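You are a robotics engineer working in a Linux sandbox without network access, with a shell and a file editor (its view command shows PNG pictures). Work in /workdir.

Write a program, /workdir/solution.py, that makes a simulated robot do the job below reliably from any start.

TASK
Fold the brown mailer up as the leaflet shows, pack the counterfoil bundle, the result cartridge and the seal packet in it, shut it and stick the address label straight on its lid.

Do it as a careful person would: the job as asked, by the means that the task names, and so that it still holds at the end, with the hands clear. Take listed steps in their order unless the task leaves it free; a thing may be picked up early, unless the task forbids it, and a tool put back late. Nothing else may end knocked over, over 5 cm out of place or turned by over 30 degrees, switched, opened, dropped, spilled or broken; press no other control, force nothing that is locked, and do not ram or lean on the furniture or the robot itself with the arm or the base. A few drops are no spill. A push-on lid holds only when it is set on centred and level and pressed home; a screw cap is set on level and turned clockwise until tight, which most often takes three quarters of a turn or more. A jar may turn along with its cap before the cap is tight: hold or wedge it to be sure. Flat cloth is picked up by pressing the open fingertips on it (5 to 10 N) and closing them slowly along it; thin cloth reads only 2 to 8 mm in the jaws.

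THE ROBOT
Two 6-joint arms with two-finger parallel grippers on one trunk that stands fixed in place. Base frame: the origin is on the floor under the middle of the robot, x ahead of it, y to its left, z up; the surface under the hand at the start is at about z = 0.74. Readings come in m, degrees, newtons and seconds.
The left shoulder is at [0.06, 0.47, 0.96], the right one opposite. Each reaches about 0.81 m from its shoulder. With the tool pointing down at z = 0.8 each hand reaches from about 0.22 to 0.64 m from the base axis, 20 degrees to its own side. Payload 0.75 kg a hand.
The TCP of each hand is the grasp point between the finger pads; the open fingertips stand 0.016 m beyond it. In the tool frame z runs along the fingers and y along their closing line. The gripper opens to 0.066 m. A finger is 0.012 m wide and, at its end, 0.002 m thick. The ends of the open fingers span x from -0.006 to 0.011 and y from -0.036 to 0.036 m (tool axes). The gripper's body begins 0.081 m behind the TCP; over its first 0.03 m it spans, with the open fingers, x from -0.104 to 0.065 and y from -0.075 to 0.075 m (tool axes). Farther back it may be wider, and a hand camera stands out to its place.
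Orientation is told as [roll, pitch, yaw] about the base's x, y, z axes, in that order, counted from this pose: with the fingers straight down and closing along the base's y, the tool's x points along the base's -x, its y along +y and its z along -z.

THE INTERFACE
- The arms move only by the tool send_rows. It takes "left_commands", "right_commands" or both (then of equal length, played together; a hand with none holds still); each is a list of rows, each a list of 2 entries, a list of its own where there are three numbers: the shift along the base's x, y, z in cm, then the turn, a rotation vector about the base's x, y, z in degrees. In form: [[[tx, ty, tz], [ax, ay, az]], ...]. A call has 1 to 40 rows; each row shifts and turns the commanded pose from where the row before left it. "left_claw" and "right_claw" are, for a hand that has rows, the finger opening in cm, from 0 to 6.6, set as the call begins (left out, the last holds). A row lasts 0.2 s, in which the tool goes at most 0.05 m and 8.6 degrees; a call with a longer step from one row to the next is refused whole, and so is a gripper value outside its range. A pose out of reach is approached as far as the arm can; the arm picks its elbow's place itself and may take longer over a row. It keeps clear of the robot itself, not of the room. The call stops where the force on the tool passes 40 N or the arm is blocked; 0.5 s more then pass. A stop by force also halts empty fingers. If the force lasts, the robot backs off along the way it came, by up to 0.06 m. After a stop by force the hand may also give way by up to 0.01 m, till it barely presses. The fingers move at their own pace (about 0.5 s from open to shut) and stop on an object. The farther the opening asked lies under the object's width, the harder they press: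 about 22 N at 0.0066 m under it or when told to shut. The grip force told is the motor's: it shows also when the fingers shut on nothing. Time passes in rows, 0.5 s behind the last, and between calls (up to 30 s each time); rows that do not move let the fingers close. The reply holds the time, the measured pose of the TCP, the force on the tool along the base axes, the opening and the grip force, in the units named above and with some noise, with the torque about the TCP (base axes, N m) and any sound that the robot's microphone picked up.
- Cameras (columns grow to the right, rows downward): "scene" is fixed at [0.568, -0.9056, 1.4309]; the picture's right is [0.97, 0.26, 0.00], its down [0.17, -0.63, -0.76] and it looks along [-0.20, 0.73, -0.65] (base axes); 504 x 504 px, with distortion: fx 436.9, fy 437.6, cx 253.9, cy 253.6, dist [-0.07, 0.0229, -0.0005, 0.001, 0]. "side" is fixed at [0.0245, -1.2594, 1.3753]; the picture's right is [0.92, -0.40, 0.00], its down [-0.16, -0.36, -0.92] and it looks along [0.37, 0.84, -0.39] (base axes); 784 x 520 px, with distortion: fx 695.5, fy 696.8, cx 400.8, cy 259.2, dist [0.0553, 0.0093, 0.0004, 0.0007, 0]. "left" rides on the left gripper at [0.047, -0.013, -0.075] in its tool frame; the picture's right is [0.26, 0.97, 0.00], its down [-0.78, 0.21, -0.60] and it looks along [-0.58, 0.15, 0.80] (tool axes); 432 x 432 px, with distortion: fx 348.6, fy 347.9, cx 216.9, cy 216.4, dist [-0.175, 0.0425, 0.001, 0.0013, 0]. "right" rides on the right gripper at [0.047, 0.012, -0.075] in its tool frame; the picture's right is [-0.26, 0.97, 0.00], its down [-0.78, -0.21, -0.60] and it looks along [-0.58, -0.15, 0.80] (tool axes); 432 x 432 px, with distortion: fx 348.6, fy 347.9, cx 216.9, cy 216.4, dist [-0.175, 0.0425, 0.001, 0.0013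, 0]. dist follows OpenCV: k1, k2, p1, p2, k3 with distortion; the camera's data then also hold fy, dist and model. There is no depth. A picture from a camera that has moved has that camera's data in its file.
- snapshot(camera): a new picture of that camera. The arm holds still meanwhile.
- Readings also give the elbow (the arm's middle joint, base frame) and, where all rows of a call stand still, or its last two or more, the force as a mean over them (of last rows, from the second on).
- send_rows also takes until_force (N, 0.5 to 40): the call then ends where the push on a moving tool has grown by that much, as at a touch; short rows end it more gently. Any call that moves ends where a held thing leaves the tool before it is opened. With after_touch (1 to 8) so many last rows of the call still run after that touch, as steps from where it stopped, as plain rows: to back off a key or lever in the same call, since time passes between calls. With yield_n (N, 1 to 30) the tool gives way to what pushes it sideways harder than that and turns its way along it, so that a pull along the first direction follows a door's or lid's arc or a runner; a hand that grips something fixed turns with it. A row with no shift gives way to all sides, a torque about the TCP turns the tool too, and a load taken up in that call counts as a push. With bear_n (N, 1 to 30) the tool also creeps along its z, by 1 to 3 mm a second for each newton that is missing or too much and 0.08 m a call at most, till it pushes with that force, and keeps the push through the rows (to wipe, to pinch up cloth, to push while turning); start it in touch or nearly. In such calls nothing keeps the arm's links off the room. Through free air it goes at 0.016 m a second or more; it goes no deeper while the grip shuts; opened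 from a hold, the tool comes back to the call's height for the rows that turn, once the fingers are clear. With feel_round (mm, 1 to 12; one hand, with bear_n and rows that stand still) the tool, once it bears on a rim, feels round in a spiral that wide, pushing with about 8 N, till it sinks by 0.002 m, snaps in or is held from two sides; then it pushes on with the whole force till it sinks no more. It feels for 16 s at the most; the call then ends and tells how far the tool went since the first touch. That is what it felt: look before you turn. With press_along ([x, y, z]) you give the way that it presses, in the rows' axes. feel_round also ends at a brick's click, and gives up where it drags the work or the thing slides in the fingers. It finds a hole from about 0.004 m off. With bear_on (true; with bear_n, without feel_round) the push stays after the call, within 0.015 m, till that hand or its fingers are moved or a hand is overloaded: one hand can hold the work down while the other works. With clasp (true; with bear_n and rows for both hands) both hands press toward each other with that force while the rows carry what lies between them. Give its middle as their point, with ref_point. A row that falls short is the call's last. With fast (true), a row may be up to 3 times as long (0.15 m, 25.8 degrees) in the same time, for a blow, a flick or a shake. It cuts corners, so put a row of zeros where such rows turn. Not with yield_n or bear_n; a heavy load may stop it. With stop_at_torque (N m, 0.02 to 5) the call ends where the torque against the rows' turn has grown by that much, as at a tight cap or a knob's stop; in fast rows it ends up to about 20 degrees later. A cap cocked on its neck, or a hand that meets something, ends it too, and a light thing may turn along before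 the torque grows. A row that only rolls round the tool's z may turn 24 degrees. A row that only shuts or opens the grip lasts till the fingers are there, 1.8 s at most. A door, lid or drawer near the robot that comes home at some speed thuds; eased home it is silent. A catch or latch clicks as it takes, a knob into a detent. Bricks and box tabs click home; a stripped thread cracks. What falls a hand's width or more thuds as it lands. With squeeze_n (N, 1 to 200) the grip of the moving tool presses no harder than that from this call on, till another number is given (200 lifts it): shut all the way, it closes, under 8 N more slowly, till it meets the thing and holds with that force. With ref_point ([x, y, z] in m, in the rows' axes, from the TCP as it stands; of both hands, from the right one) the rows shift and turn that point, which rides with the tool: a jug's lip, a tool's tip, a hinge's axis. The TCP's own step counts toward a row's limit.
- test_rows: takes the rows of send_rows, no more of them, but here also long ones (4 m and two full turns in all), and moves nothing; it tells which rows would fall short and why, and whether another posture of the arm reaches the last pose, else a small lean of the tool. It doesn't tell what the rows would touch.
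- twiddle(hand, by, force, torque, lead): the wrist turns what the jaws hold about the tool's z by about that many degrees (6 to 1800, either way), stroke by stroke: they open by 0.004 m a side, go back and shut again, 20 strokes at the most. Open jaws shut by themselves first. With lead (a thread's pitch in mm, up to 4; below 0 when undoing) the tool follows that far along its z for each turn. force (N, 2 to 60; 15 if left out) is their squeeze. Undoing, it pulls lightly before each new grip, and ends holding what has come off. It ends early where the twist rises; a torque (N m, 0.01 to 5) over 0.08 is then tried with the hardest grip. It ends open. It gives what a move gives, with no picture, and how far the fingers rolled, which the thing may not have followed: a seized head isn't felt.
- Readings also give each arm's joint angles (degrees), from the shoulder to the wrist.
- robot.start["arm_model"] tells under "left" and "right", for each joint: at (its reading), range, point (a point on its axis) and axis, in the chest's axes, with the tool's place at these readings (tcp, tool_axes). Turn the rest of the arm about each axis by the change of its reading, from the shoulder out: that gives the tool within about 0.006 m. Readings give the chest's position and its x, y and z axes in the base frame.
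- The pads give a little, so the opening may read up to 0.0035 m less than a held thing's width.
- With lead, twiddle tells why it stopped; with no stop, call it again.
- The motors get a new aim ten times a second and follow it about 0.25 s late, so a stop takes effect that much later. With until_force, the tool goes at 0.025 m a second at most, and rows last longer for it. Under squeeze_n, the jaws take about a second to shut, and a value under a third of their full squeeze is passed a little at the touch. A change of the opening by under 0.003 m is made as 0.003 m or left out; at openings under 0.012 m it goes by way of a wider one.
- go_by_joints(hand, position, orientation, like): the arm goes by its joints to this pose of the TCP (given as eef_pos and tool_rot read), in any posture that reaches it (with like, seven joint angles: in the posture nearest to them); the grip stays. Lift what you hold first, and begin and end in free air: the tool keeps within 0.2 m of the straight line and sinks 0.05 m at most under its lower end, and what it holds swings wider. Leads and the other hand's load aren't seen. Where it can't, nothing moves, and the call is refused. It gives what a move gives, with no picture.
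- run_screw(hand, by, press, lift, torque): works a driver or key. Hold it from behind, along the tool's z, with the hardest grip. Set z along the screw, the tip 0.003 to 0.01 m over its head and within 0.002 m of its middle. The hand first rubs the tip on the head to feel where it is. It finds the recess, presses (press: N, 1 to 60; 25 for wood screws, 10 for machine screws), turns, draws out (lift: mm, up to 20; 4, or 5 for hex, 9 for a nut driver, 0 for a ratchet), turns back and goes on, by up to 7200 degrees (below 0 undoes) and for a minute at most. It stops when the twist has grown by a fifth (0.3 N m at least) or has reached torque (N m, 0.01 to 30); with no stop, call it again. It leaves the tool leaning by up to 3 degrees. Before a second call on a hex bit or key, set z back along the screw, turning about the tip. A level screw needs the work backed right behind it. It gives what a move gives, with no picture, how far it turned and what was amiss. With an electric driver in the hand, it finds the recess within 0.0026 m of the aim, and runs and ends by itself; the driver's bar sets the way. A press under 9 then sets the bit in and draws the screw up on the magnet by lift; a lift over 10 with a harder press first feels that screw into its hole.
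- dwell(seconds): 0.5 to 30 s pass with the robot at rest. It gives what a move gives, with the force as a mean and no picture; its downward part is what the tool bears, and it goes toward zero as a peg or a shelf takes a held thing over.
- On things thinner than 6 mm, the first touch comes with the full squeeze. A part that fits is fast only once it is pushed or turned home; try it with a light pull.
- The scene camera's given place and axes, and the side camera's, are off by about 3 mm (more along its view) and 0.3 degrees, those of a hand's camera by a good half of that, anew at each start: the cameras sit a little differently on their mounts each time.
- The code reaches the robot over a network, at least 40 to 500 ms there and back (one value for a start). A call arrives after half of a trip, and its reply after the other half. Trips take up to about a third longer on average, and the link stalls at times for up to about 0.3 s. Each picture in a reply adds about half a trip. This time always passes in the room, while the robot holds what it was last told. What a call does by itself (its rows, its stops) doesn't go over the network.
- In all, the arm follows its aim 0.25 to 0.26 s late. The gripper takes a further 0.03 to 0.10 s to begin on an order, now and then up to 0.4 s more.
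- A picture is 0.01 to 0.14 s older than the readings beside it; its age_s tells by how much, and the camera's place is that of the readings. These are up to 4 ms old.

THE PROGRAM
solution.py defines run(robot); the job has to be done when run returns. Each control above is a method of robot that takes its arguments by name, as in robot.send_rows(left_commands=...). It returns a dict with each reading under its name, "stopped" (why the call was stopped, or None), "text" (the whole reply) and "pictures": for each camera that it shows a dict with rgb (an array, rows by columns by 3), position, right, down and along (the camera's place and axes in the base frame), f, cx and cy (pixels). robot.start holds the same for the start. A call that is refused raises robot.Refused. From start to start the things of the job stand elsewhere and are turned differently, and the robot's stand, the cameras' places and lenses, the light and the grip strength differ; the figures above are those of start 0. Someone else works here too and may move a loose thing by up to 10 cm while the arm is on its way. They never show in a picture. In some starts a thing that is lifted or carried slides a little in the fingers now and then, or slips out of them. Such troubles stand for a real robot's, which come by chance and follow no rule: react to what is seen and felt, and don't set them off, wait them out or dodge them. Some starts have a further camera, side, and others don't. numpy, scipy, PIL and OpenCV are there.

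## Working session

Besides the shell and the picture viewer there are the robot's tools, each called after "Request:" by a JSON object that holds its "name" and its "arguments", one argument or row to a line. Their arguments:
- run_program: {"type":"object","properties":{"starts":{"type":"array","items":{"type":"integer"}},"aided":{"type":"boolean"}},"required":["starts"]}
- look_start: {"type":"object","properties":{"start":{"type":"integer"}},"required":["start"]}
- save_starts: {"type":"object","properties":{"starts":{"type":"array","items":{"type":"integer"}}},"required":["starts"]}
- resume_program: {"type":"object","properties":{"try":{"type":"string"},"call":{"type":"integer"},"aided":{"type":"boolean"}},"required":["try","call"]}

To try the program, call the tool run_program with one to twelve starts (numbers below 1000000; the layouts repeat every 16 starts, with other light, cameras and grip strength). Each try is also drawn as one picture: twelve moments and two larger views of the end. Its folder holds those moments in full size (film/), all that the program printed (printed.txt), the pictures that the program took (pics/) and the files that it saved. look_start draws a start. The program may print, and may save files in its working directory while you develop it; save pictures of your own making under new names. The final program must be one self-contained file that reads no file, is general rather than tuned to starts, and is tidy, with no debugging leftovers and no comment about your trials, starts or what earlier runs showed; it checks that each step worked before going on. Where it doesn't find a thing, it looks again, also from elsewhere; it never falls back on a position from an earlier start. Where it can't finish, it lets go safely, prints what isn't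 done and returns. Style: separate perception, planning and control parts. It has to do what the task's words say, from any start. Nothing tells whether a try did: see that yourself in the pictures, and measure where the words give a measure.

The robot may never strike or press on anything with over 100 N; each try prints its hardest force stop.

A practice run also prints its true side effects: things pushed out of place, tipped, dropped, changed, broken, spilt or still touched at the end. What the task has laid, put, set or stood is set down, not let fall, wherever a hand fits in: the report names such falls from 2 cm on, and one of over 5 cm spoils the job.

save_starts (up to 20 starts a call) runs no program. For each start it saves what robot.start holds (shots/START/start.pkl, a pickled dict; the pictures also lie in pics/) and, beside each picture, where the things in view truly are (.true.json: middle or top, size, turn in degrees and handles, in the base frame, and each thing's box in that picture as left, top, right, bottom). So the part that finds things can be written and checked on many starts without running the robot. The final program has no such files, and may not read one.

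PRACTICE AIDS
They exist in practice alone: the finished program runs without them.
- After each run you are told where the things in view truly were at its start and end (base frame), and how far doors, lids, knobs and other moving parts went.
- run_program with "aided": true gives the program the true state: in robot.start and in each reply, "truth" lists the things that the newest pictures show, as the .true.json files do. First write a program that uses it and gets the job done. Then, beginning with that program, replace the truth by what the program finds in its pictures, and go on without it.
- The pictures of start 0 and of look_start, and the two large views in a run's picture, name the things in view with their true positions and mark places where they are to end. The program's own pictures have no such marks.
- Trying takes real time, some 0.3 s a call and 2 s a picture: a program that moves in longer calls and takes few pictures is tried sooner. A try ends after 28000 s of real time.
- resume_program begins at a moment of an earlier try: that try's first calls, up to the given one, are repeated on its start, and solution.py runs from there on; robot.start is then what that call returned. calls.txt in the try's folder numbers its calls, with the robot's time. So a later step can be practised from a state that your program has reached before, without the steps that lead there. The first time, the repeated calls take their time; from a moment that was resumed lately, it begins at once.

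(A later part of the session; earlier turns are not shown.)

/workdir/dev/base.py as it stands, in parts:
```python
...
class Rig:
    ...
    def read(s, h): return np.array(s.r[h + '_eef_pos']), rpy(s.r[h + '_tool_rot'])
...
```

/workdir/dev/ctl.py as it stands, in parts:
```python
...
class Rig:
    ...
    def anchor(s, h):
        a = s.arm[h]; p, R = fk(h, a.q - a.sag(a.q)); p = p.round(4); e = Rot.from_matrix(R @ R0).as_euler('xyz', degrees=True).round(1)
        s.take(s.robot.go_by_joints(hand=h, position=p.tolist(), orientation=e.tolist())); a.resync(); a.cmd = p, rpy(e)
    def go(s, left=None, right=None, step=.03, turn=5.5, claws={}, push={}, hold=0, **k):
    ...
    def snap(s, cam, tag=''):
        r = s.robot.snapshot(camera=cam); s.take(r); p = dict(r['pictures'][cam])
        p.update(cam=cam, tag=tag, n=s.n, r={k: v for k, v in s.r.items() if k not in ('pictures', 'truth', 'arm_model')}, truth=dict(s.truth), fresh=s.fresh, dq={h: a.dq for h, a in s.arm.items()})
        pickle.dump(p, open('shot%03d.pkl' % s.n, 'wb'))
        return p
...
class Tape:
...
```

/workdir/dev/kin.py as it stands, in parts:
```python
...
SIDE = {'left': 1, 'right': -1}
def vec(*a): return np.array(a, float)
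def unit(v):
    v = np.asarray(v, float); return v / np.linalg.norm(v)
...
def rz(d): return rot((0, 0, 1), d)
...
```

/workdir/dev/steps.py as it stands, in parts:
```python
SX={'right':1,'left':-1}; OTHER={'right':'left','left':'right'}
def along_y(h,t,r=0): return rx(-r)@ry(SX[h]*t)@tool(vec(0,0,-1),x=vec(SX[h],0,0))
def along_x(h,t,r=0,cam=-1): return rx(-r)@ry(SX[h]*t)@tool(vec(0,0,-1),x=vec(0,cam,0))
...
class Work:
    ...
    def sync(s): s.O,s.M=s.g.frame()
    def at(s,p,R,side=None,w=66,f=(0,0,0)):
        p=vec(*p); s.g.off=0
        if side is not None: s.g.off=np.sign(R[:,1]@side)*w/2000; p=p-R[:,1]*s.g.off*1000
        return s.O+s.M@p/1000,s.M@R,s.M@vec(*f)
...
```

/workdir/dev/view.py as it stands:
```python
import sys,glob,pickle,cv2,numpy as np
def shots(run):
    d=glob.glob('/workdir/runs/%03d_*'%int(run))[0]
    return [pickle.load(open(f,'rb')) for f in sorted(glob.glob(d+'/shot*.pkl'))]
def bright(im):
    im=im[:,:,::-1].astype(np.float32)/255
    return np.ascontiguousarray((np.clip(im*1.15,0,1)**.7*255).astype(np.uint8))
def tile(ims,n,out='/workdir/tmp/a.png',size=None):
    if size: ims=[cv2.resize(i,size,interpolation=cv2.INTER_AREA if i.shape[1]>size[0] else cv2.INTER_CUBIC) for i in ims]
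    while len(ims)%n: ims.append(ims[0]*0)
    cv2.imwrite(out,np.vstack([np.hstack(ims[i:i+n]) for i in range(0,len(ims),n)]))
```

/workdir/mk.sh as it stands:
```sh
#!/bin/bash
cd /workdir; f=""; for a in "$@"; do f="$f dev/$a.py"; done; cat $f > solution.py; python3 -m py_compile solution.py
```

View /workdir/tmp/a.png

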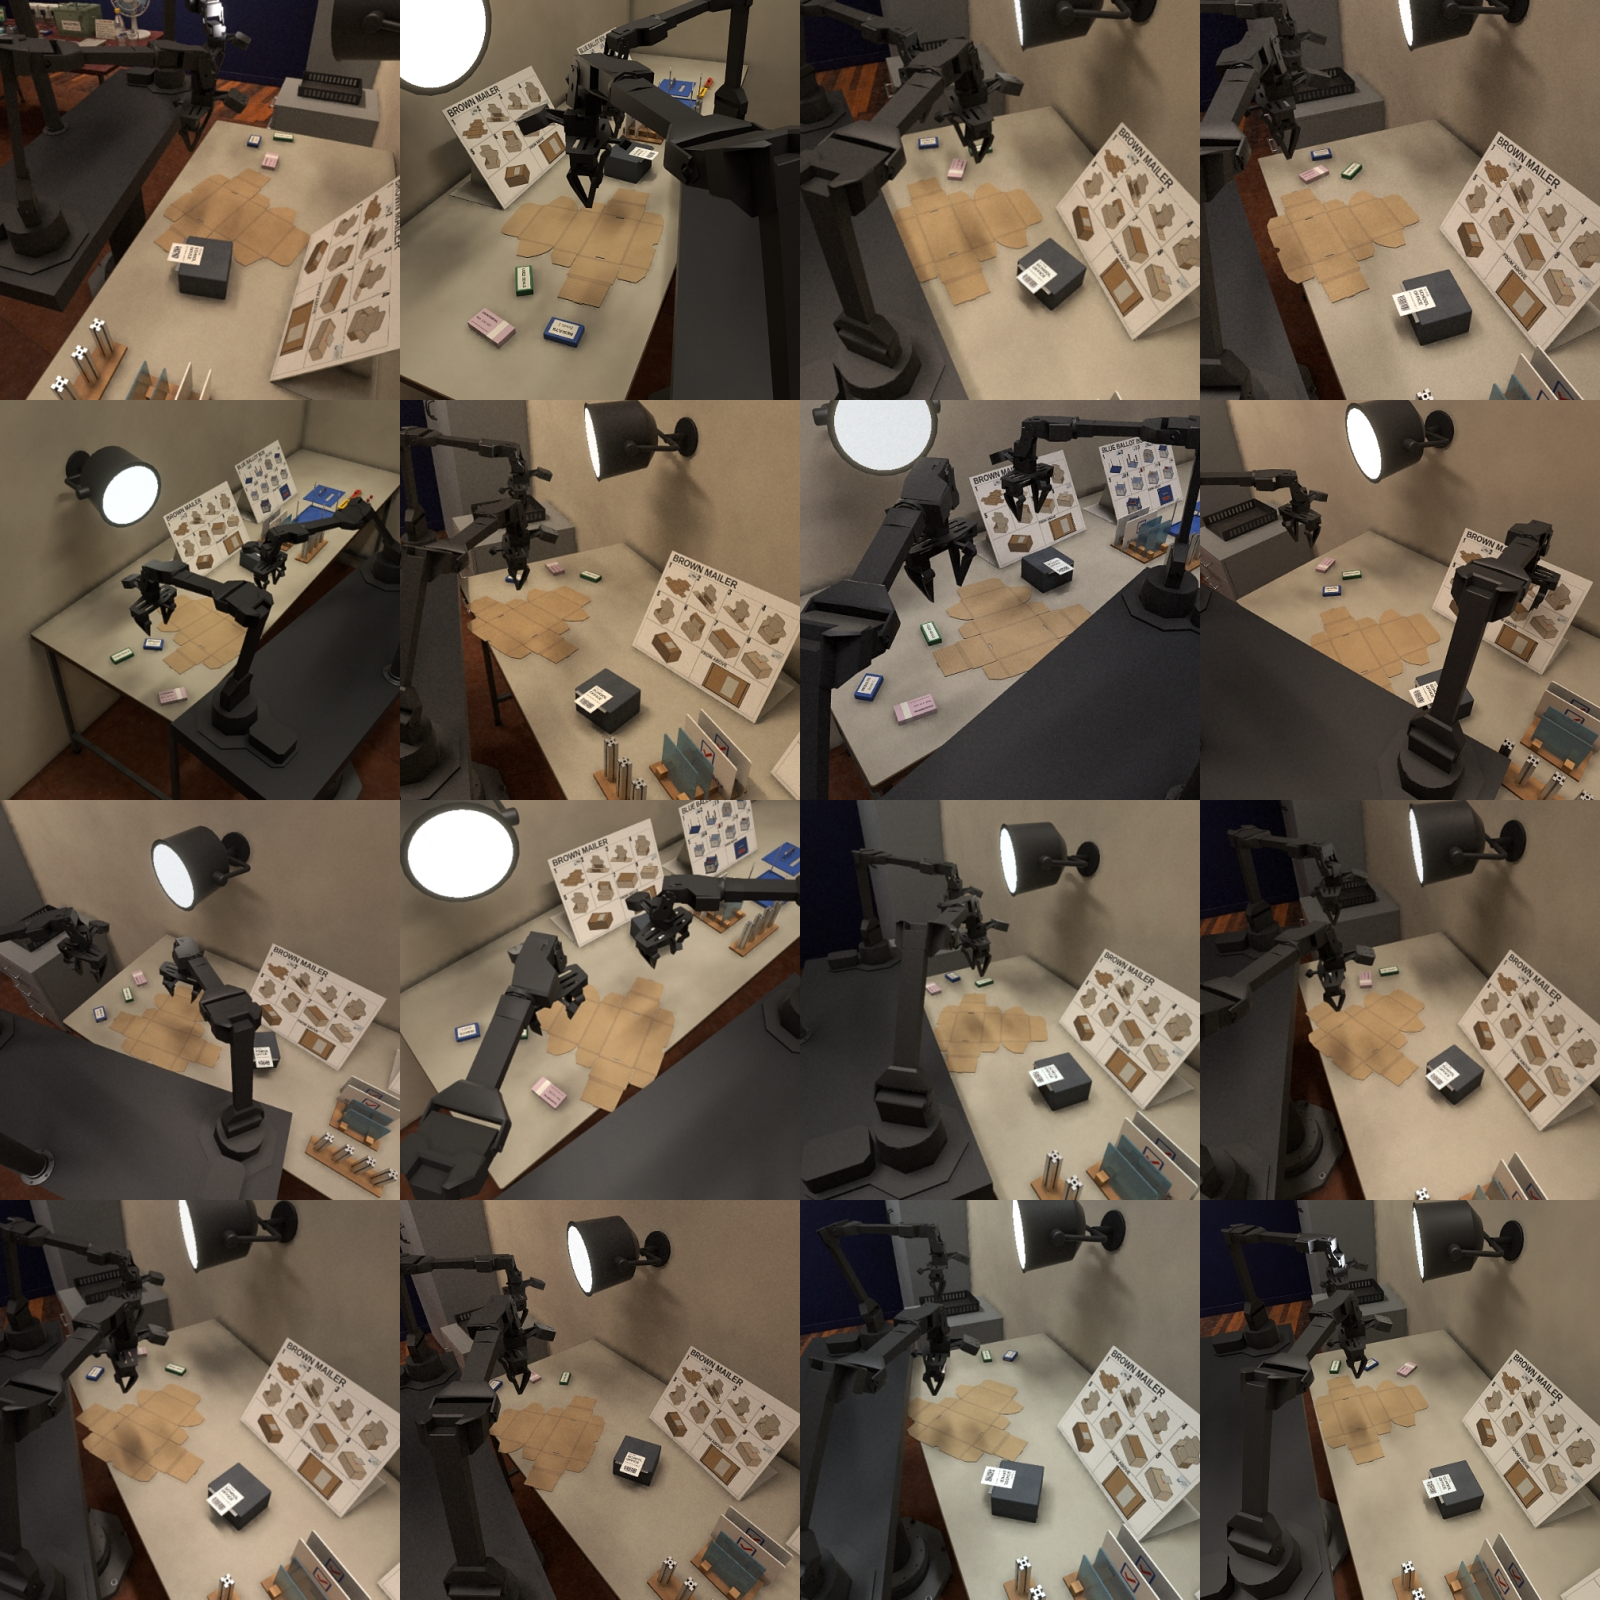

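```bash
cd /workdir && cat > dev/e19.py <<'E'
@guard
def run(robot):
    g=Rig(Tape(robot)); s=Work.__new__(Work); s.g=g; s.O=vec(.39,0,.74); s.M=rz(-90)
    for h in SIDE: g.anchor(h)
    def look(h,R,x,y,d):
        c=vec(SX[h]*x,y,0)-d*R@unit((-.58,-.15*SX[h],.8)); return s.at(c-R@vec(43,12*SX[h],-91),R)
    for f,x,y,d in ((lambda h:along_x(h,0,12),330,20,400),(lambda h:along_x(h,10,10),80,30,400),(lambda h:along_x(h,0,0),110,60,260),(lambda h:along_x(h,42,10),70,0,270),(lambda h:along_x(h,15,28),100,0,240),
            (lambda h:along_y(h,10),50,60,300),(lambda h:along_y(h,-10),80,-20,240),(lambda h:along_x(h,10,-15,1),120,60,250),(lambda h:along_x(h,0,3,1),140,-60,230),(lambda h:along_x(h,20,0),60,120,230)):
        g.go(**{h:look(h,f(h),x,y,d) for h in SIDE},turn=8,hold=2)
        for h in SIDE: g.snap(h,'cal')
        if x==330: g.snap('scene')
    s.sync()
    for x,y,t in ((110,0,10),(120,0,30)):
        B=lambda z,f=0:{h:(s.O+rz(-90)@vec(SX[h]*x,y,z)/1000,rz(-90)@along_x(h,t),-f*Z) for h in SIDE}
        g.go(**B(70),claws={h:.012 for h in SIDE}); g.go(**B(20)); g.go(**B(-10),step=.004,hold=2)
        for h in SIDE: g.snap(h,'touch')
        g.go(**B(70))
E
./mk.sh kin ctl steps e19 && python3 dev/mock.py; cat tmp/mock/log.txt; python3 - <<'E'
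import pickle,glob
for f in sorted(glob.glob('/workdir/tmp/mock/shot*')):
    s=pickle.load(open(f,'rb'))
    if s['cam']=='right': print(s['r']['right_eef_pos'])
E
cat tmp/lay.py | head -20
```

```text
mock ok 45 calls 45 s
[ 0.2799 -0.282   1.0183]
[ 0.2811 -0.0753  1.0181]
[ 0.3461 -0.083   0.8731]
[ 0.3035 -0.1432  0.8811]
[ 0.3645 -0.1071  0.8887]
[ 0.417  -0.2038  0.8806]
[ 0.346  -0.1505  0.8714]
[ 0.514  -0.1669  0.8801]
[ 0.4221 -0.1625  0.8444]
[ 0.4235 -0.0762  0.8502]
[ 0.369  -0.1138  0.7458]
[ 0.369  -0.129   0.7439]
import json,glob,cv2,numpy as np,sys
sys.path.insert(0,'/workdir/dev')
from view import tile
HALF=[(0,277),(55,277),(64,274.5),(70.5,268),(73,259),(73,217),(77,216),(78,209.5),(133,190),(133,162),(126,150),(117,139),(105,129.5),(92,123),(80,120),(85,114),(106,114),(133,98),(133,58),(129,54),(133,51.5),(155,51.5),(156,48),(223.5,46),(223.5,-46),(156,-48),(155,-51.5),(133,-51.5),(129,-54),(133,-58),(133,-98),(106,-114),(85,-114),(85,-116.5),(11,-116.5),(8,-109),(0,-106)]
P=np.array(HALF+[(-x,y) for x,y in HALF[::-1]])/1000
ims=[]
def px(p): return np.int32(np.stack([190-p[:,1]*310,250-p[:,0]*310],-1))
for s in range(16):
    T={}
    for f in glob.glob('/workdir/shots/%d/pics/*.true.json'%s):
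        for t in json.load(open(f))['things']: T[t['name']]=t
    im=np.full((260,380,3),255,np.uint8)
    def put(t,Q,c):
        a=np.radians(t['yaw']); R=np.array([[np.cos(a),-np.sin(a)],[np.sin(a),np.cos(a)]]); cv2.fillPoly(im,[px(Q@R.T+t['centre'][:2])],c)
    put(T['brown mailer'],P,(120,170,210))
    for n,c in (('counterfoil bundle',(200,150,255)),('result cartridge',(200,50,0)),('seal packet',(0,170,0)),('label feeder',(60,60,60)),('address label',(0,0,255))):
        if n in T: put(T[n],np.array([(-1,-1),(1,-1),(1,1),(-1,1)])*T[n]['size'][:2]/2,c)
        elif n=='label feeder' and 'address label' in T: put(T['address label'],np.array([(-1,-1),(1,-1),(1,1),(-1,1)])*.06+[0,.045],(130,130,130))
    cv2.line(im,*px(np.array([[.172,-.6],[.172,.6]])).tolist(),(0,0,0))
    for y in (-.47,.47): c=px(np.array([[.06,y]]))[0].tolist(); cv2.circle(im,c,5,(0,0,0)); cv2.circle(im,c,int(.59*310),(180,180,180))cat: tmp/mock/log.txt: No such file or directory
```

Request:
{"name": "run_program", "arguments": {
  "starts": [0,1,2,4,5,9,13],
  "aided": true
}}

```text
start 0: the program ran to its end; ended at 59 s after 42 calls; force stops 1, the hardest at 42 N; side effects: returns label feed is still touched; picture: runs/042_start0/film.png
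truly, at the start (base frame, m): brown mailer middle [0.419, -0.15, 0.741], turned -115.0 degrees; counterfoil bundle middle [0.543, 0.123, 0.748], turned 85.0 degrees; brown mailer inside top [0.422, -0.152, 0.743], turned -115.0 degrees; result cartridge middle [0.469, 0.241, 0.748], turned 87.0 degrees; seal packet middle [0.573, 0.299, 0.748], turned -179.0 degrees; address label middle [0.398, -0.409, 0.815], turned -85.0 degrees; brown mailer right outer wall middle [0.367, -0.259, 0.741], turned to -0.0 degrees (shut 90.0, open 0.0); brown mailer right front ear middle [0.298, -0.212, 0.741], turned to -0.0 degrees (shut 90.0, open 0.0); brown mailer front wall middle [0.343, -0.114, 0.741], turned to 0.0 degrees (shut 90.0, open 0.0); brown mailer right wall top middle [0.352, -0.292, 0.741], turned to -0.0 degrees (shut 90.0, open 0.0); brown mailer right back ear middle [0.447, -0.282, 0.741], turned to 0.0 degrees (shut 90.0, open 0.0); brown mailer right inner wall middle [0.337, -0.323, 0.741], turned to -0.0 degrees (shut 90.0, open 0.0); brown mailer back wall middle [0.495, -0.186, 0.741], turned to -0.0 degrees (shut 90.0, open 0.0); label feeder middle [0.443, -0.405, 0.777], turned -85.0 degrees; brown mailer left front ear middle [0.39, -0.017, 0.741], turned to -0.0 degrees (shut 90.0, open 0.0); brown mailer left outer wall middle [0.47, -0.04, 0.741], turned to -0.0 degrees (shut 90.0, open 0.0)
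truly, at the end (base frame, m): brown mailer middle [0.421, -0.15, 0.742], turned -115.0 degrees; counterfoil bundle middle [0.543, 0.123, 0.748], turned 85.0 degrees; brown mailer inside top [0.425, -0.152, 0.743], turned -115.0 degrees; result cartridge middle [0.469, 0.241, 0.748], turned 87.0 degrees; seal packet middle [0.573, 0.299, 0.748], turned -179.0 degrees; address label middle [0.398, -0.409, 0.815], turned -85.0 degrees; brown mailer left front ear middle [0.392, -0.018, 0.742], turned to -0.0 degrees (shut 90.0, open 0.0); brown mailer right back ear middle [0.45, -0.283, 0.742], turned to 0.0 degrees (shut 90.0, open 0.0); brown mailer left outer wall middle [0.472, -0.041, 0.742], turned to 0.0 degrees (shut 90.0, open 0.0); brown mailer left wall top middle [0.488, -0.008, 0.742], turned to 0.0 degrees (shut 90.0, open 0.0); brown mailer right outer wall middle [0.369, -0.26, 0.742], turned to -0.0 degrees (shut 90.0, open 0.0); brown mailer right wall top middle [0.354, -0.292, 0.742], turned to 0.1 degrees (shut 90.0, open 0.0); brown mailer left inner wall middle [0.503, 0.023, 0.742], turned to 0.0 degrees (shut 90.0, open 0.0); brown mailer right inner wall middle [0.339, -0.324, 0.742], turned to -0.0 degrees (shut 90.0, open 0.0); brown mailer right lid wing middle [0.528, -0.312, 0.742], turned to 0.0 degrees (shut 90.0, open 0.0); brown mailer front wall middle [0.345, -0.115, 0.742], turned to 0.0 degrees (shut 90.0, open 0.0)
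truly, parts that move: brown mailer right outer wall turns from 90 (shut) to 0 (open) degrees: -0 at the start, -0 to -0 on the way, -0 at the end; brown mailer right front ear turns from 90 (shut) to 0 (open) degrees: -0 at the start, -0 to -0 on the way, -0 at the end; brown mailer front wall turns from 90 (shut) to 0 (open) degrees: 0 at the start, 0 to 0 on the way, 0 at the end; brown mailer right wall top turns from 90 (shut) to 0 (open) degrees: -0 at the start, -0 to 0.1 on the way, 0.1 at the end; brown mailer right back ear turns from 90 (shut) to 0 (open) degrees: 0 at the start, 0 to 0 on the way, 0 at the end; brown mailer right inner wall turns from 90 (shut) to 0 (open) degrees: -0 at the start, -0 to -0 on the way, -0 at the end; brown mailer back wall turns from 90 (shut) to 0 (open) degrees: -0 at the start, -0 to -0 on the way, -0 at the end; brown mailer left front ear turns from 90 (shut) to 0 (open) degrees: -0 at the start, -0 to -0 on the way, -0 at the end

start 1: the program ran to its end; ended at 40 s after 37 calls; force stops 1, the hardest at 47 N; side effects: returns box right side is still touched; returns box left side is still touched; picture: runs/042_start1/film.png
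truly, at the start (base frame, m): brown mailer middle [0.339, -0.114, 0.741], turned -98.0 degrees; counterfoil bundle middle [0.519, 0.205, 0.748], turned 155.0 degrees; brown mailer inside top [0.343, -0.115, 0.743], turned -98.0 degrees; result cartridge middle [0.379, 0.19, 0.748], turned -8.0 degrees; seal packet middle [0.498, 0.073, 0.748], turned 111.0 degrees; address label middle [0.29, -0.432, 0.815], turned -108.0 degrees; brown mailer right outer wall middle [0.321, -0.234, 0.741], turned to -0.0 degrees (shut 90.0, open 0.0); brown mailer right wall top middle [0.316, -0.269, 0.741], turned to -0.0 degrees (shut 90.0, open 0.0); brown mailer right back ear middle [0.405, -0.232, 0.741], turned to 0.0 degrees (shut 90.0, open 0.0); brown mailer right inner wall middle [0.311, -0.304, 0.741], turned to -0.0 degrees (shut 90.0, open 0.0); brown mailer right front ear middle [0.242, -0.209, 0.741], turned to -0.0 degrees (shut 90.0, open 0.0); brown mailer back wall middle [0.422, -0.126, 0.741], turned to -0.0 degrees (shut 90.0, open 0.0); brown mailer left inner wall middle [0.366, 0.076, 0.741], turned to -0.0 degrees (shut 90.0, open 0.0); brown mailer right lid wing middle [0.489, -0.238, 0.741], turned to 0.0 degrees (shut 90.0, open 0.0); brown mailer left wall top middle [0.361, 0.041, 0.741], turned to -0.0 degrees (shut 90.0, open 0.0); brown mailer front wall middle [0.256, -0.102, 0.741], turned to 0.0 degrees (shut 90.0, open 0.0)
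truly, at the end (base frame, m): brown mailer middle [0.339, -0.114, 0.741], turned -98.0 degrees; counterfoil bundle middle [0.519, 0.205, 0.748], turned 155.0 degrees; brown mailer inside top [0.343, -0.115, 0.743], turned -98.0 degrees; result cartridge middle [0.379, 0.19, 0.748], turned -8.0 degrees; seal packet middle [0.498, 0.073, 0.748], turned 111.0 degrees; address label middle [0.29, -0.432, 0.815], turned -108.0 degrees; brown mailer left outer wall middle [0.357, 0.005, 0.741], turned to -0.0 degrees (shut 90.0, open 0.0); brown mailer right outer wall middle [0.322, -0.234, 0.741], turned to -0.0 degrees (shut 90.0, open 0.0); brown mailer left wall top middle [0.362, 0.041, 0.742], turned to 0.3 degrees (shut 90.0, open 0.0); brown mailer right wall top middle [0.317, -0.27, 0.742], turned to 0.3 degrees (shut 90.0, open 0.0); brown mailer right back ear middle [0.406, -0.233, 0.742], turned to 0.0 degrees (shut 90.0, open 0.0); brown mailer left front ear middle [0.273, 0.004, 0.742], turned to 0.0 degrees (shut 90.0, open 0.0); brown mailer left inner wall middle [0.367, 0.075, 0.742], turned to -0.0 degrees (shut 90.0, open 0.0); brown mailer right inner wall middle [0.312, -0.304, 0.742], turned to -0.0 degrees (shut 90.0, open 0.0); brown mailer left back ear middle [0.436, -0.02, 0.742], turned to 0.0 degrees (shut 90.0, open 0.0); brown mailer right front ear middle [0.242, -0.209, 0.742], turned to 0.0 degrees (shut 90.0, open 0.0)
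truly, parts that move: brown mailer right outer wall turns from 90 (shut) to 0 (open) degrees: -0 at the start, -0 to -0 on the way, -0 at the end; brown mailer right wall top turns from 90 (shut) to 0 (open) degrees: -0 at the start, -0 to 0.3 on the way, 0.3 at the end; brown mailer right back ear turns from 90 (shut) to 0 (open) degrees: 0 at the start, 0 to 0 on the way, 0 at the end; brown mailer right inner wall turns from 90 (shut) to 0 (open) degrees: -0 at the start, -0 to -0 on the way, -0 at the end; brown mailer right front ear turns from 90 (shut) to 0 (open) degrees: -0 at the start, -0 to -0 on the way, 0 at the end; brown mailer back wall turns from 90 (shut) to 0 (open) degrees: -0 at the start, -0 to -0 on the way, -0 at the end; brown mailer left inner wall turns from 90 (shut) to 0 (open) degrees: -0 at the start, -0 to -0 on the way, -0 at the end; brown mailer right lid wing turns from 90 (shut) to 0 (open) degrees: 0 at the start, 0 to 0 on the way, 0 at the end

start 2: the program ran to its end; ended at 46 s after 37 calls; force stops 1, the hardest at 54 N; side effects: returns box right side is still touched; returns box left side is still touched; picture: runs/042_start2/film.png
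truly, at the start (base frame, m): brown mailer middle [0.293, -0.131, 0.741], turned -93.0 degrees; counterfoil bundle middle [0.423, 0.084, 0.748], turned -125.0 degrees; brown mailer inside top [0.297, -0.132, 0.743], turned -93.0 degrees; result cartridge middle [0.385, 0.256, 0.748], turned -17.0 degrees; seal packet middle [0.53, 0.144, 0.748], turned -9.0 degrees; address label middle [0.42, -0.406, 0.815], turned -76.0 degrees; brown mailer left inner wall middle [0.302, 0.06, 0.741], turned to -0.0 degrees (shut 90.0, open 0.0); brown mailer left wall top middle [0.301, 0.025, 0.741], turned to -0.0 degrees (shut 90.0, open 0.0); brown mailer left outer wall middle [0.299, -0.011, 0.741], turned to -0.0 degrees (shut 90.0, open 0.0); brown mailer left back ear middle [0.38, -0.028, 0.741], turned to 0.0 degrees (shut 90.0, open 0.0); brown mailer left front ear middle [0.216, -0.02, 0.741], turned to -0.0 degrees (shut 90.0, open 0.0); brown mailer left lid wing middle [0.464, -0.039, 0.741], turned to 0.0 degrees (shut 90.0, open 0.0); brown mailer right back ear middle [0.369, -0.243, 0.741], turned to 0.0 degrees (shut 90.0, open 0.0); brown mailer back wall middle [0.377, -0.136, 0.741], turned to -0.0 degrees (shut 90.0, open 0.0); brown mailer right outer wall middle [0.286, -0.252, 0.741], turned to -0.0 degrees (shut 90.0, open 0.0); brown mailer right lid wing middle [0.453, -0.241, 0.741], turned to 0.0 degrees (shut 90.0, open 0.0)
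truly, at the end (base frame, m): brown mailer middle [0.293, -0.131, 0.741], turned -93.0 degrees; counterfoil bundle middle [0.423, 0.084, 0.748], turned -125.0 degrees; brown mailer inside top [0.297, -0.132, 0.743], turned -93.0 degrees; result cartridge middle [0.385, 0.256, 0.748], turned -17.0 degrees; seal packet middle [0.53, 0.144, 0.748], turned -9.0 degrees; address label middle [0.42, -0.406, 0.815], turned -76.0 degrees; brown mailer right outer wall middle [0.286, -0.252, 0.741], turned to -0.0 degrees (shut 90.0, open 0.0); brown mailer left outer wall middle [0.299, -0.011, 0.741], turned to -0.0 degrees (shut 90.0, open 0.0); brown mailer right wall top middle [0.285, -0.288, 0.742], turned to 0.4 degrees (shut 90.0, open 0.0); brown mailer left wall top middle [0.301, 0.025, 0.741], turned to 0.0 degrees (shut 90.0, open 0.0); brown mailer right back ear middle [0.37, -0.243, 0.742], turned to 0.0 degrees (shut 90.0, open 0.0); brown mailer left front ear middle [0.216, -0.02, 0.742], turned to 0.0 degrees (shut 90.0, open 0.0); brown mailer right inner wall middle [0.283, -0.323, 0.742], turned to -0.0 degrees (shut 90.0, open 0.0); brown mailer left inner wall middle [0.302, 0.06, 0.742], turned to -0.0 degrees (shut 90.0, open 0.0); brown mailer left back ear middle [0.381, -0.028, 0.742], turned to 0.0 degrees (shut 90.0, open 0.0); brown mailer right front ear middle [0.205, -0.235, 0.742], turned to 0.0 degrees (shut 90.0, open 0.0)
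truly, parts that move: brown mailer left inner wall turns from 90 (shut) to 0 (open) degrees: -0 at the start, -0 to -0 on the way, -0 at the end; brown mailer left wall top turns from 90 (shut) to 0 (open) degrees: -0 at the start, -0 to -0 on the way, 0 at the end; brown mailer left outer wall turns from 90 (shut) to 0 (open) degrees: -0 at the start, -0 to -0 on the way, -0 at the end; brown mailer left back ear turns from 90 (shut) to 0 (open) degrees: 0 at the start, 0 to 0 on the way, 0 at the end; brown mailer left front ear turns from 90 (shut) to 0 (open) degrees: -0 at the start, -0 to -0 on the way, 0 at the end; brown mailer left lid wing turns from 90 (shut) to 0 (open) degrees: 0 at the start, 0 to 0 on the way, 0 at the end; brown mailer right back ear turns from 90 (shut) to 0 (open) degrees: 0 at the start, 0 to 0 on the way, 0 at the end; brown mailer back wall turns from 90 (shut) to 0 (open) degrees: -0 at the start, -0 to -0 on the way, -0 at the end

start 4: the program ran to its end; ended at 40 s after 37 calls; force stops 1, the hardest at 48 N; side effects: returns box right side is still touched; returns box left side is still touched; picture: runs/042_start4/film.png
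truly, at the start (base frame, m): brown mailer middle [0.381, 0.169, 0.741], turned -94.0 degrees; counterfoil bundle middle [0.297, 0.482, 0.748], turned -121.0 degrees; brown mailer inside top [0.385, 0.169, 0.743], turned -94.0 degrees; result cartridge middle [0.515, 0.362, 0.748], turned -143.0 degrees; seal packet middle [0.553, 0.476, 0.748], turned -101.0 degrees; address label middle [0.508, -0.284, 0.815], turned -94.0 degrees; brown mailer right front ear middle [0.292, 0.067, 0.741], turned to -0.0 degrees (shut 90.0, open 0.0); brown mailer right wall top middle [0.37, 0.012, 0.741], turned to -0.0 degrees (shut 90.0, open 0.0); brown mailer right outer wall middle [0.373, 0.048, 0.741], turned to -0.0 degrees (shut 90.0, open 0.0); brown mailer right inner wall middle [0.368, -0.022, 0.741], turned to -0.0 degrees (shut 90.0, open 0.0); brown mailer front wall middle [0.298, 0.175, 0.741], turned to 0.0 degrees (shut 90.0, open 0.0); brown mailer right back ear middle [0.456, 0.056, 0.741], turned to 0.0 degrees (shut 90.0, open 0.0); brown mailer left inner wall middle [0.395, 0.36, 0.741], turned to -0.0 degrees (shut 90.0, open 0.0); brown mailer back wall middle [0.465, 0.163, 0.741], turned to -0.0 degrees (shut 90.0, open 0.0); brown mailer left wall top middle [0.393, 0.325, 0.741], turned to -0.0 degrees (shut 90.0, open 0.0); brown mailer left outer wall middle [0.39, 0.29, 0.741], turned to -0.0 degrees (shut 90.0, open 0.0)
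truly, at the end (base frame, m): brown mailer middle [0.383, 0.171, 0.741], turned -94.0 degrees; counterfoil bundle middle [0.297, 0.482, 0.748], turned -121.0 degrees; brown mailer inside top [0.387, 0.17, 0.743], turned -94.0 degrees; result cartridge middle [0.515, 0.362, 0.748], turned -143.0 degrees; seal packet middle [0.553, 0.476, 0.748], turned -101.0 degrees; address label middle [0.508, -0.284, 0.815], turned -94.0 degrees; brown mailer left outer wall middle [0.392, 0.291, 0.741], turned to -0.0 degrees (shut 90.0, open 0.0); brown mailer right outer wall middle [0.375, 0.05, 0.741], turned to -0.0 degrees (shut 90.0, open 0.0); brown mailer left wall top middle [0.395, 0.327, 0.742], turned to 0.3 degrees (shut 90.0, open 0.0); brown mailer right wall top middle [0.372, 0.014, 0.742], turned to 0.1 degrees (shut 90.0, open 0.0); brown mailer right back ear middle [0.458, 0.058, 0.742], turned to 0.0 degrees (shut 90.0, open 0.0); brown mailer left front ear middle [0.309, 0.284, 0.742], turned to 0.0 degrees (shut 90.0, open 0.0); brown mailer left inner wall middle [0.397, 0.362, 0.742], turned to -0.0 degrees (shut 90.0, open 0.0); brown mailer right inner wall middle [0.37, -0.021, 0.742], turned to 0.0 degrees (shut 90.0, open 0.0); brown mailer left back ear middle [0.474, 0.272, 0.742], turned to 0.0 degrees (shut 90.0, open 0.0); brown mailer right front ear middle [0.293, 0.069, 0.742], turned to 0.0 degrees (shut 90.0, open 0.0)
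truly, parts that move: brown mailer right front ear turns from 90 (shut) to 0 (open) degrees: -0 at the start, -0 to -0 on the way, 0 at the end; brown mailer right wall top turns from 90 (shut) to 0 (open) degrees: -0 at the start, -0 to 0.1 on the way, 0.1 at the end; brown mailer right outer wall turns from 90 (shut) to 0 (open) degrees: -0 at the start, -0 to -0 on the way, -0 at the end; brown mailer right inner wall turns from 90 (shut) to 0 (open) degrees: -0 at the start, -0 to -0 on the way, 0 at the end; brown mailer front wall turns from 90 (shut) to 0 (open) degrees: 0 at the start, 0 to 0 on the way, 0 at the end; brown mailer right back ear turns from 90 (shut) to 0 (open) degrees: 0 at the start, 0 to 0 on the way, 0 at the end; brown mailer left inner wall turns from 90 (shut) to 0 (open) degrees: -0 at the start, -0 to -0 on the way, -0 at the end; brown mailer back wall turns from 90 (shut) to 0 (open) degrees: -0 at the start, -0 to -0 on the way, -0 at the end

start 5: the program ran to its end; ended at 44 s after 37 calls; force stops 1, the hardest at 44 N; side effects: returns box right front ear is still touched; returns box left back ear is still touched; picture: runs/042_start5/film.png
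truly, at the start (base frame, m): brown mailer middle [0.343, 0.082, 0.741], turned -57.0 degrees; counterfoil bundle middle [0.525, 0.414, 0.748], turned 104.0 degrees; brown mailer inside top [0.346, 0.084, 0.743], turned -57.0 degrees; result cartridge middle [0.375, 0.373, 0.748], turned -33.0 degrees; seal packet middle [0.64, 0.316, 0.748], turned 129.0 degrees; address label middle [0.471, -0.371, 0.815], turned -60.0 degrees; brown mailer right front ear middle [0.331, -0.053, 0.741], turned to -0.0 degrees (shut 90.0, open 0.0); brown mailer right outer wall middle [0.408, -0.02, 0.741], turned to -0.0 degrees (shut 90.0, open 0.0); brown mailer right wall top middle [0.427, -0.05, 0.741], turned to -0.0 degrees (shut 90.0, open 0.0); brown mailer right inner wall middle [0.446, -0.08, 0.741], turned to -0.0 degrees (shut 90.0, open 0.0); brown mailer front wall middle [0.272, 0.037, 0.741], turned to 0.0 degrees (shut 90.0, open 0.0); brown mailer right back ear middle [0.47, 0.036, 0.741], turned to 0.0 degrees (shut 90.0, open 0.0); brown mailer left lid wing middle [0.428, 0.256, 0.741], turned to 0.0 degrees (shut 90.0, open 0.0); brown mailer left back ear middle [0.354, 0.217, 0.741], turned to 0.0 degrees (shut 90.0, open 0.0); brown mailer back wall middle [0.413, 0.127, 0.741], turned to -0.0 degrees (shut 90.0, open 0.0); brown mailer lid middle [0.483, 0.172, 0.741], turned to -0.0 degrees (shut 90.0, open 0.0)
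truly, at the end (base frame, m): brown mailer middle [0.343, 0.082, 0.741], turned -57.0 degrees; counterfoil bundle middle [0.525, 0.414, 0.748], turned 104.0 degrees; brown mailer inside top [0.346, 0.084, 0.743], turned -57.0 degrees; result cartridge middle [0.375, 0.373, 0.748], turned -33.0 degrees; seal packet middle [0.64, 0.316, 0.748], turned 129.0 degrees; address label middle [0.471, -0.371, 0.815], turned -60.0 degrees; brown mailer right front ear middle [0.332, -0.053, 0.741], turned to -0.0 degrees (shut 90.0, open 0.0); brown mailer left back ear middle [0.354, 0.217, 0.741], turned to -0.0 degrees (shut 90.0, open 0.0); brown mailer right outer wall middle [0.408, -0.02, 0.742], turned to 0.0 degrees (shut 90.0, open 0.0); brown mailer left outer wall middle [0.277, 0.184, 0.742], turned to 0.0 degrees (shut 90.0, open 0.0); brown mailer right wall top middle [0.428, -0.05, 0.742], turned to -0.0 degrees (shut 90.0, open 0.0); brown mailer left wall top middle [0.258, 0.214, 0.742], turned to -0.0 degrees (shut 90.0, open 0.0); brown mailer back wall middle [0.414, 0.127, 0.742], turned to 0.0 degrees (shut 90.0, open 0.0); brown mailer front wall middle [0.272, 0.037, 0.741], turned to -0.0 degrees (shut 90.0, open 0.0); brown mailer left lid wing middle [0.428, 0.256, 0.742], turned to 0.0 degrees (shut 90.0, open 0.0); brown mailer right inner wall middle [0.447, -0.08, 0.742], turned to -0.0 degrees (shut 90.0, open 0.0)
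truly, parts that move: brown mailer right front ear turns from 90 (shut) to 0 (open) degrees: -0 at the start, -0 to -0 on the way, -0 at the end; brown mailer right outer wall turns from 90 (shut) to 0 (open) degrees: -0 at the start, -0 to -0 on the way, 0 at the end; brown mailer right wall top turns from 90 (shut) to 0 (open) degrees: -0 at the start, -0 to -0 on the way, -0 at the end; brown mailer right inner wall turns from 90 (shut) to 0 (open) degrees: -0 at the start, -0 to -0 on the way, -0 at the end; brown mailer front wall turns from 90 (shut) to 0 (open) degrees: 0 at the start, 0 to 0 on the way, -0 at the end; brown mailer right back ear turns from 90 (shut) to 0 (open) degrees: 0 at the start, 0 to 0 on the way, 0 at the end; brown mailer left lid wing turns from 90 (shut) to 0 (open) degrees: 0 at the start, 0 to 0 on the way, 0 at the end; brown mailer left back ear turns from 90 (shut) to 0 (open) degrees: 0 at the start, 0 to 0 on the way, -0 at the end

start 9: the program ran to its end; ended at 57 s after 37 calls; force stops 1, the hardest at 46 N; side effects: returns box right front ear is still touched; returns box left back ear is still touched; picture: runs/042_start9/film.png
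truly, at the start (base frame, m): brown mailer middle [0.349, -0.103, 0.741], turned -60.0 degrees; counterfoil bundle middle [0.337, 0.168, 0.748], turned 15.0 degrees; brown mailer inside top [0.353, -0.101, 0.743], turned -60.0 degrees; result cartridge middle [0.635, 0.259, 0.748], turned 70.0 degrees; seal packet middle [0.549, 0.151, 0.748], turned -122.0 degrees; address label middle [0.555, -0.419, 0.815], turned -100.0 degrees; brown mailer right front ear middle [0.332, -0.237, 0.741], turned to -0.0 degrees (shut 90.0, open 0.0); brown mailer right outer wall middle [0.41, -0.207, 0.741], turned to -0.0 degrees (shut 90.0, open 0.0); brown mailer right wall top middle [0.428, -0.238, 0.741], turned to -0.0 degrees (shut 90.0, open 0.0); brown mailer right inner wall middle [0.446, -0.269, 0.741], turned to -0.0 degrees (shut 90.0, open 0.0); brown mailer front wall middle [0.277, -0.145, 0.741], turned to 0.0 degrees (shut 90.0, open 0.0); brown mailer right back ear middle [0.475, -0.154, 0.741], turned to 0.0 degrees (shut 90.0, open 0.0); brown mailer back wall middle [0.422, -0.06, 0.741], turned to -0.0 degrees (shut 90.0, open 0.0); brown mailer left back ear middle [0.367, 0.032, 0.741], turned to 0.0 degrees (shut 90.0, open 0.0); brown mailer left inner wall middle [0.253, 0.063, 0.741], turned to -0.0 degrees (shut 90.0, open 0.0); brown mailer left wall top middle [0.27, 0.033, 0.741], turned to -0.0 degrees (shut 90.0, open 0.0)
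truly, at the end (base frame, m): brown mailer middle [0.35, -0.103, 0.741], turned -60.0 degrees; counterfoil bundle middle [0.337, 0.168, 0.748], turned 15.0 degrees; brown mailer inside top [0.353, -0.101, 0.743], turned -60.0 degrees; result cartridge middle [0.635, 0.259, 0.748], turned 70.0 degrees; seal packet middle [0.549, 0.151, 0.748], turned -122.0 degrees; address label middle [0.555, -0.419, 0.815], turned -100.0 degrees; brown mailer left back ear middle [0.367, 0.032, 0.741], turned to -0.0 degrees (shut 90.0, open 0.0); brown mailer right front ear middle [0.333, -0.237, 0.741], turned to -0.0 degrees (shut 90.0, open 0.0); brown mailer right outer wall middle [0.411, -0.207, 0.742], turned to 0.0 degrees (shut 90.0, open 0.0); brown mailer left outer wall middle [0.289, 0.002, 0.742], turned to 0.0 degrees (shut 90.0, open 0.0); brown mailer right wall top middle [0.429, -0.238, 0.742], turned to -0.0 degrees (shut 90.0, open 0.0); brown mailer left wall top middle [0.271, 0.033, 0.742], turned to -0.0 degrees (shut 90.0, open 0.0); brown mailer left lid wing middle [0.443, 0.068, 0.742], turned to 0.0 degrees (shut 90.0, open 0.0); brown mailer back wall middle [0.423, -0.06, 0.741], turned to -0.0 degrees (shut 90.0, open 0.0); brown mailer right inner wall middle [0.447, -0.268, 0.742], turned to -0.0 degrees (shut 90.0, open 0.0); brown mailer front wall middle [0.278, -0.145, 0.742], turned to 0.0 degrees (shut 90.0, open 0.0)
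truly, parts that move: brown mailer right front ear turns from 90 (shut) to 0 (open) degrees: -0 at the start, -0 to -0 on the way, -0 at the end; brown mailer right outer wall turns from 90 (shut) to 0 (open) degrees: -0 at the start, -0 to -0 on the way, 0 at the end; brown mailer right wall top turns from 90 (shut) to 0 (open) degrees: -0 at the start, -0 to -0 on the way, -0 at the end; brown mailer right inner wall turns from 90 (shut) to 0 (open) degrees: -0 at the start, -0 to -0 on the way, -0 at the end; brown mailer front wall turns from 90 (shut) to 0 (open) degrees: 0 at the start, 0 to 0 on the way, 0 at the end; brown mailer right back ear turns from 90 (shut) to 0 (open) degrees: 0 at the start, 0 to 0 on the way, 0 at the end; brown mailer back wall turns from 90 (shut) to 0 (open) degrees: -0 at the start, -0 to -0 on the way, -0 at the end; brown mailer left back ear turns from 90 (shut) to 0 (open) degrees: 0 at the start, 0 to 0 on the way, -0 at the end

start 13: the program ran to its end; ended at 45 s after 45 calls; force stops 0; side effects: none; picture: runs/042_start13/film.png
truly, at the start (base frame, m): brown mailer middle [0.42, -0.024, 0.741], turned 43.0 degrees; counterfoil bundle middle [0.442, 0.366, 0.748], turned -74.0 degrees; brown mailer inside top [0.418, -0.021, 0.743], turned 43.0 degrees; result cartridge middle [0.28, 0.377, 0.748], turned 41.0 degrees; seal packet middle [0.563, 0.278, 0.748], turned -127.0 degrees; address label middle [0.52, -0.289, 0.815], turned -53.0 degrees; brown mailer left wall top middle [0.305, -0.13, 0.741], turned to -0.0 degrees (shut 90.0, open 0.0); brown mailer left back ear middle [0.285, -0.036, 0.741], turned to 0.0 degrees (shut 90.0, open 0.0); brown mailer left outer wall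 middle [0.332, -0.106, 0.741], turned to -0.0 degrees (shut 90.0, open 0.0); brown mailer right lid wing middle [0.382, 0.167, 0.741], turned to 0.0 degrees (shut 90.0, open 0.0); brown mailer left inner wall middle [0.28, -0.154, 0.741], turned to -0.0 degrees (shut 90.0, open 0.0); brown mailer left lid wing middle [0.234, 0.03, 0.741], turned to 0.0 degrees (shut 90.0, open 0.0); brown mailer left front ear middle [0.398, -0.158, 0.741], turned to -0.0 degrees (shut 90.0, open 0.0); brown mailer back wall middle [0.363, 0.038, 0.741], turned to -0.0 degrees (shut 90.0, open 0.0); brown mailer right back ear middle [0.443, 0.11, 0.741], turned to 0.0 degrees (shut 90.0, open 0.0); brown mailer tuck flap middle [0.254, 0.156, 0.741], turned to -0.0 degrees (shut 90.0, open 0.0)
truly, at the end (base frame, m): brown mailer middle [0.424, -0.022, 0.742], turned 43.0 degrees; counterfoil bundle middle [0.442, 0.366, 0.748], turned -74.0 degrees; brown mailer inside top [0.421, -0.019, 0.743], turned 43.0 degrees; result cartridge middle [0.28, 0.377, 0.748], turned 41.0 degrees; seal packet middle [0.563, 0.278, 0.748], turned -127.0 degrees; address label middle [0.52, -0.289, 0.815], turned -53.0 degrees; brown mailer left front ear middle [0.403, -0.156, 0.742], turned to 0.0 degrees (shut 90.0, open 0.0); brown mailer right back ear middle [0.445, 0.112, 0.742], turned to 0.0 degrees (shut 90.0, open 0.0); brown mailer right lid wing middle [0.383, 0.168, 0.742], turned to 0.0 degrees (shut 90.0, open 0.0); brown mailer back wall middle [0.366, 0.039, 0.742], turned to -0.0 degrees (shut 90.0, open 0.0); brown mailer front wall middle [0.482, -0.083, 0.742], turned to -0.0 degrees (shut 90.0, open 0.0); brown mailer right outer wall middle [0.512, 0.061, 0.742], turned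 to 0.0 degrees (shut 90.0, open 0.0); brown mailer left outer wall middle [0.336, -0.105, 0.742], turned to 0.0 degrees (shut 90.0, open 0.0); brown mailer right wall top middle [0.538, 0.086, 0.742], turned to -0.0 degrees (shut 90.0, open 0.0); brown mailer left wall top middle [0.31, -0.13, 0.742], turned to -0.0 degrees (shut 90.0, open 0.0); brown mailer lid middle [0.31, 0.099, 0.742], turned to 0.0 degrees (shut 90.0, open 0.0)
truly, parts that move: brown mailer left wall top turns from 90 (shut) to 0 (open) degrees: -0 at the start, -0 to -0 on the way, -0 at the end; brown mailer left back ear turns from 90 (shut) to 0 (open) degrees: 0 at the start, 0 to 0 on the way, 0 at the end; brown mailer left outer wall turns from 90 (shut) to 0 (open) degrees: -0 at the start, -0 to -0 on the way, 0 at the end; brown mailer right lid wing turns from 90 (shut) to 0 (open) degrees: 0 at the start, 0 to 0 on the way, 0 at the end; brown mailer left inner wall turns from 90 (shut) to 0 (open) degrees: -0 at the start, -0 to -0 on the way, -0 at the end; brown mailer left lid wing turns from 90 (shut) to 0 (open) degrees: 0 at the start, 0 to 0 on the way, 0 at the end; brown mailer left front ear turns from 90 (shut) to 0 (open) degrees: -0 at the start, -0 to -0 on the way, 0 at the end; brown mailer back wall turns from 90 (shut) to 0 (open) degrees: -0 at the start, -0 to -0 on the way, -0 at the end
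```

```bash
cd /workdir && ls -d runs/04*; cat runs/04[2-8]*/log.txt | cut -c1-150; python3 - <<'E'
exec(open('dev/view.py').read())
S=[s for s in shots(42) if s['tag']=='cal']
tile([np.ascontiguousarray(s['rgb'][...,::-1]) for s in S[::2]+S[1::2]],5,size=(280,280))
E
```

```text
runs/040_start3
runs/041_start3
runs/042_start0
runs/042_start1
runs/042_start13
runs/042_start2
runs/042_start4
runs/042_start5
runs/042_start9
   !! 41 ['stopped in row 2 (right hand): the force on the tool passed its limit at 42 N (the readings are from after the stop); the commanded pose is
41 stopped |L -111,-58,18 e0,0,0 F1,5,-5 w12 |R 110,51,34 e0,0,0 F-1,-2,2 w12 | box=421,-150,742,-115
={h:.012 for h in SIDE}); g.go(**B(20)); g.go(**B(-10),step=.004,hold=2)
                                                ~~~~^^^^^^^^^
  File "solution.py", line 138, in go
    s.state('stopped'); s.snap('scene'); raise RuntimeError(s.r['stopped'])
                                         ^^^^^^^^^^^^^^^^^^^^^^^^^^^^^^^^^^
RuntimeError: stopped in row 2 (right hand): the force on the tool passed its limit at 42 N (the readings are from after the stop); the commanded pose

   !! 36 ['stopped in row 9 (right hand): the force on the tool passed its limit at 47 N (the readings are from after the stop); the commanded pose is
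36 stopped |L -110,-17,9 e0,0,0 F-3,-3,6 w12 |R 109,16,4 e0,0,0 F3,-2,10 w13 | box=339,-114,741,-98
B(20)); g.go(**B(-10),step=.004,hold=2)
                                                               ~~~~^^^^^^^^^^^^^^^^^^^^^^^^^^^
  File "solution.py", line 138, in go
    s.state('stopped'); s.snap('scene'); raise RuntimeError(s.r['stopped'])
                                         ^^^^^^^^^^^^^^^^^^^^^^^^^^^^^^^^^^
RuntimeError: stopped in row 9 (right hand): the force on the tool passed its limit at 47 N (the readings are from after the stop); the commanded pose

   !! 36 ['stopped in row 8 (right hand): the force on the tool passed its limit at 54 N (the readings are from after the stop); the commanded pose is
36 stopped |L -111,-9,-1 e0,0,0 F-2,-2,6 w13 |R 112,4,7 e0,0,0 F3,-2,8 w12 | box=293,-131,741,-93
B(20)); g.go(**B(-10),step=.004,hold=2)
                                                               ~~~~^^^^^^^^^^^^^^^^^^^^^^^^^^^
  File "solution.py", line 138, in go
    s.state('stopped'); s.snap('scene'); raise RuntimeError(s.r['stopped'])
                                         ^^^^^^^^^^^^^^^^^^^^^^^^^^^^^^^^^^
RuntimeError: stopped in row 8 (right hand): the force on the tool passed its limit at 54 N (the readings are from after the stop); the commanded pose

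   !! 36 ['stopped in row 10 (left hand): the force on the tool passed its limit at 48 N (the readings are from after the stop); the commanded pose is
36 stopped |L -108,-8,4 e0,0,0 F-8,-14,42 w12 |R 109,6,6 e0,0,0 F14,-7,17 w12 | box=383,171,741,-94
B(20)); g.go(**B(-10),step=.004,hold=2)
                                                               ~~~~^^^^^^^^^^^^^^^^^^^^^^^^^^^
  File "solution.py", line 138, in go
    s.state('stopped'); s.snap('scene'); raise RuntimeError(s.r['stopped'])
                                         ^^^^^^^^^^^^^^^^^^^^^^^^^^^^^^^^^^
RuntimeError: stopped in row 10 (left hand): the force on the tool passed its limit at 48 N (the readings are from after the stop); the commanded pose

   !! 36 ['stopped in row 9 (left hand): the force on the tool passed its limit at 44 N (the readings are from after the stop); the commanded pose is 
36 stopped |L -94,60,5 e0,0,0 F-2,1,7 w13 |R 92,-64,3 e0,0,0 F2,-4,7 w13 | box=343,82,741,-57
*B(20)); g.go(**B(-10),step=.004,hold=2)
                                                               ~~~~^^^^^^^^^^^^^^^^^^^^^^^^^^^
  File "solution.py", line 138, in go
    s.state('stopped'); s.snap('scene'); raise RuntimeError(s.r['stopped'])
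                                         ^^^^^^^^^^^^^^^^^^^^^^^^^^^^^^^^^^
RuntimeError: stopped in row 9 (left hand): the force on the tool passed its limit at 44 N (the readings are from after the stop); the commanded pose 

   !! 36 ['stopped in row 9 (right hand): the force on the tool passed its limit at 46 N (the readings are from after the stop); the commanded pose is
36 stopped |L -96,54,5 e0,0,0 F2,0,4 w12 |R 97,-58,6 e0,0,0 F2,-1,8 w12 | box=350,-103,741,-60
B(20)); g.go(**B(-10),step=.004,hold=2)
                                                               ~~~~^^^^^^^^^^^^^^^^^^^^^^^^^^^
  File "solution.py", line 138, in go
    s.state('stopped'); s.snap('scene'); raise RuntimeError(s.r['stopped'])
                                         ^^^^^^^^^^^^^^^^^^^^^^^^^^^^^^^^^^
RuntimeError: stopped in row 9 (right hand): the force on the tool passed its limit at 46 N (the readings are from after the stop); the commanded pose
```

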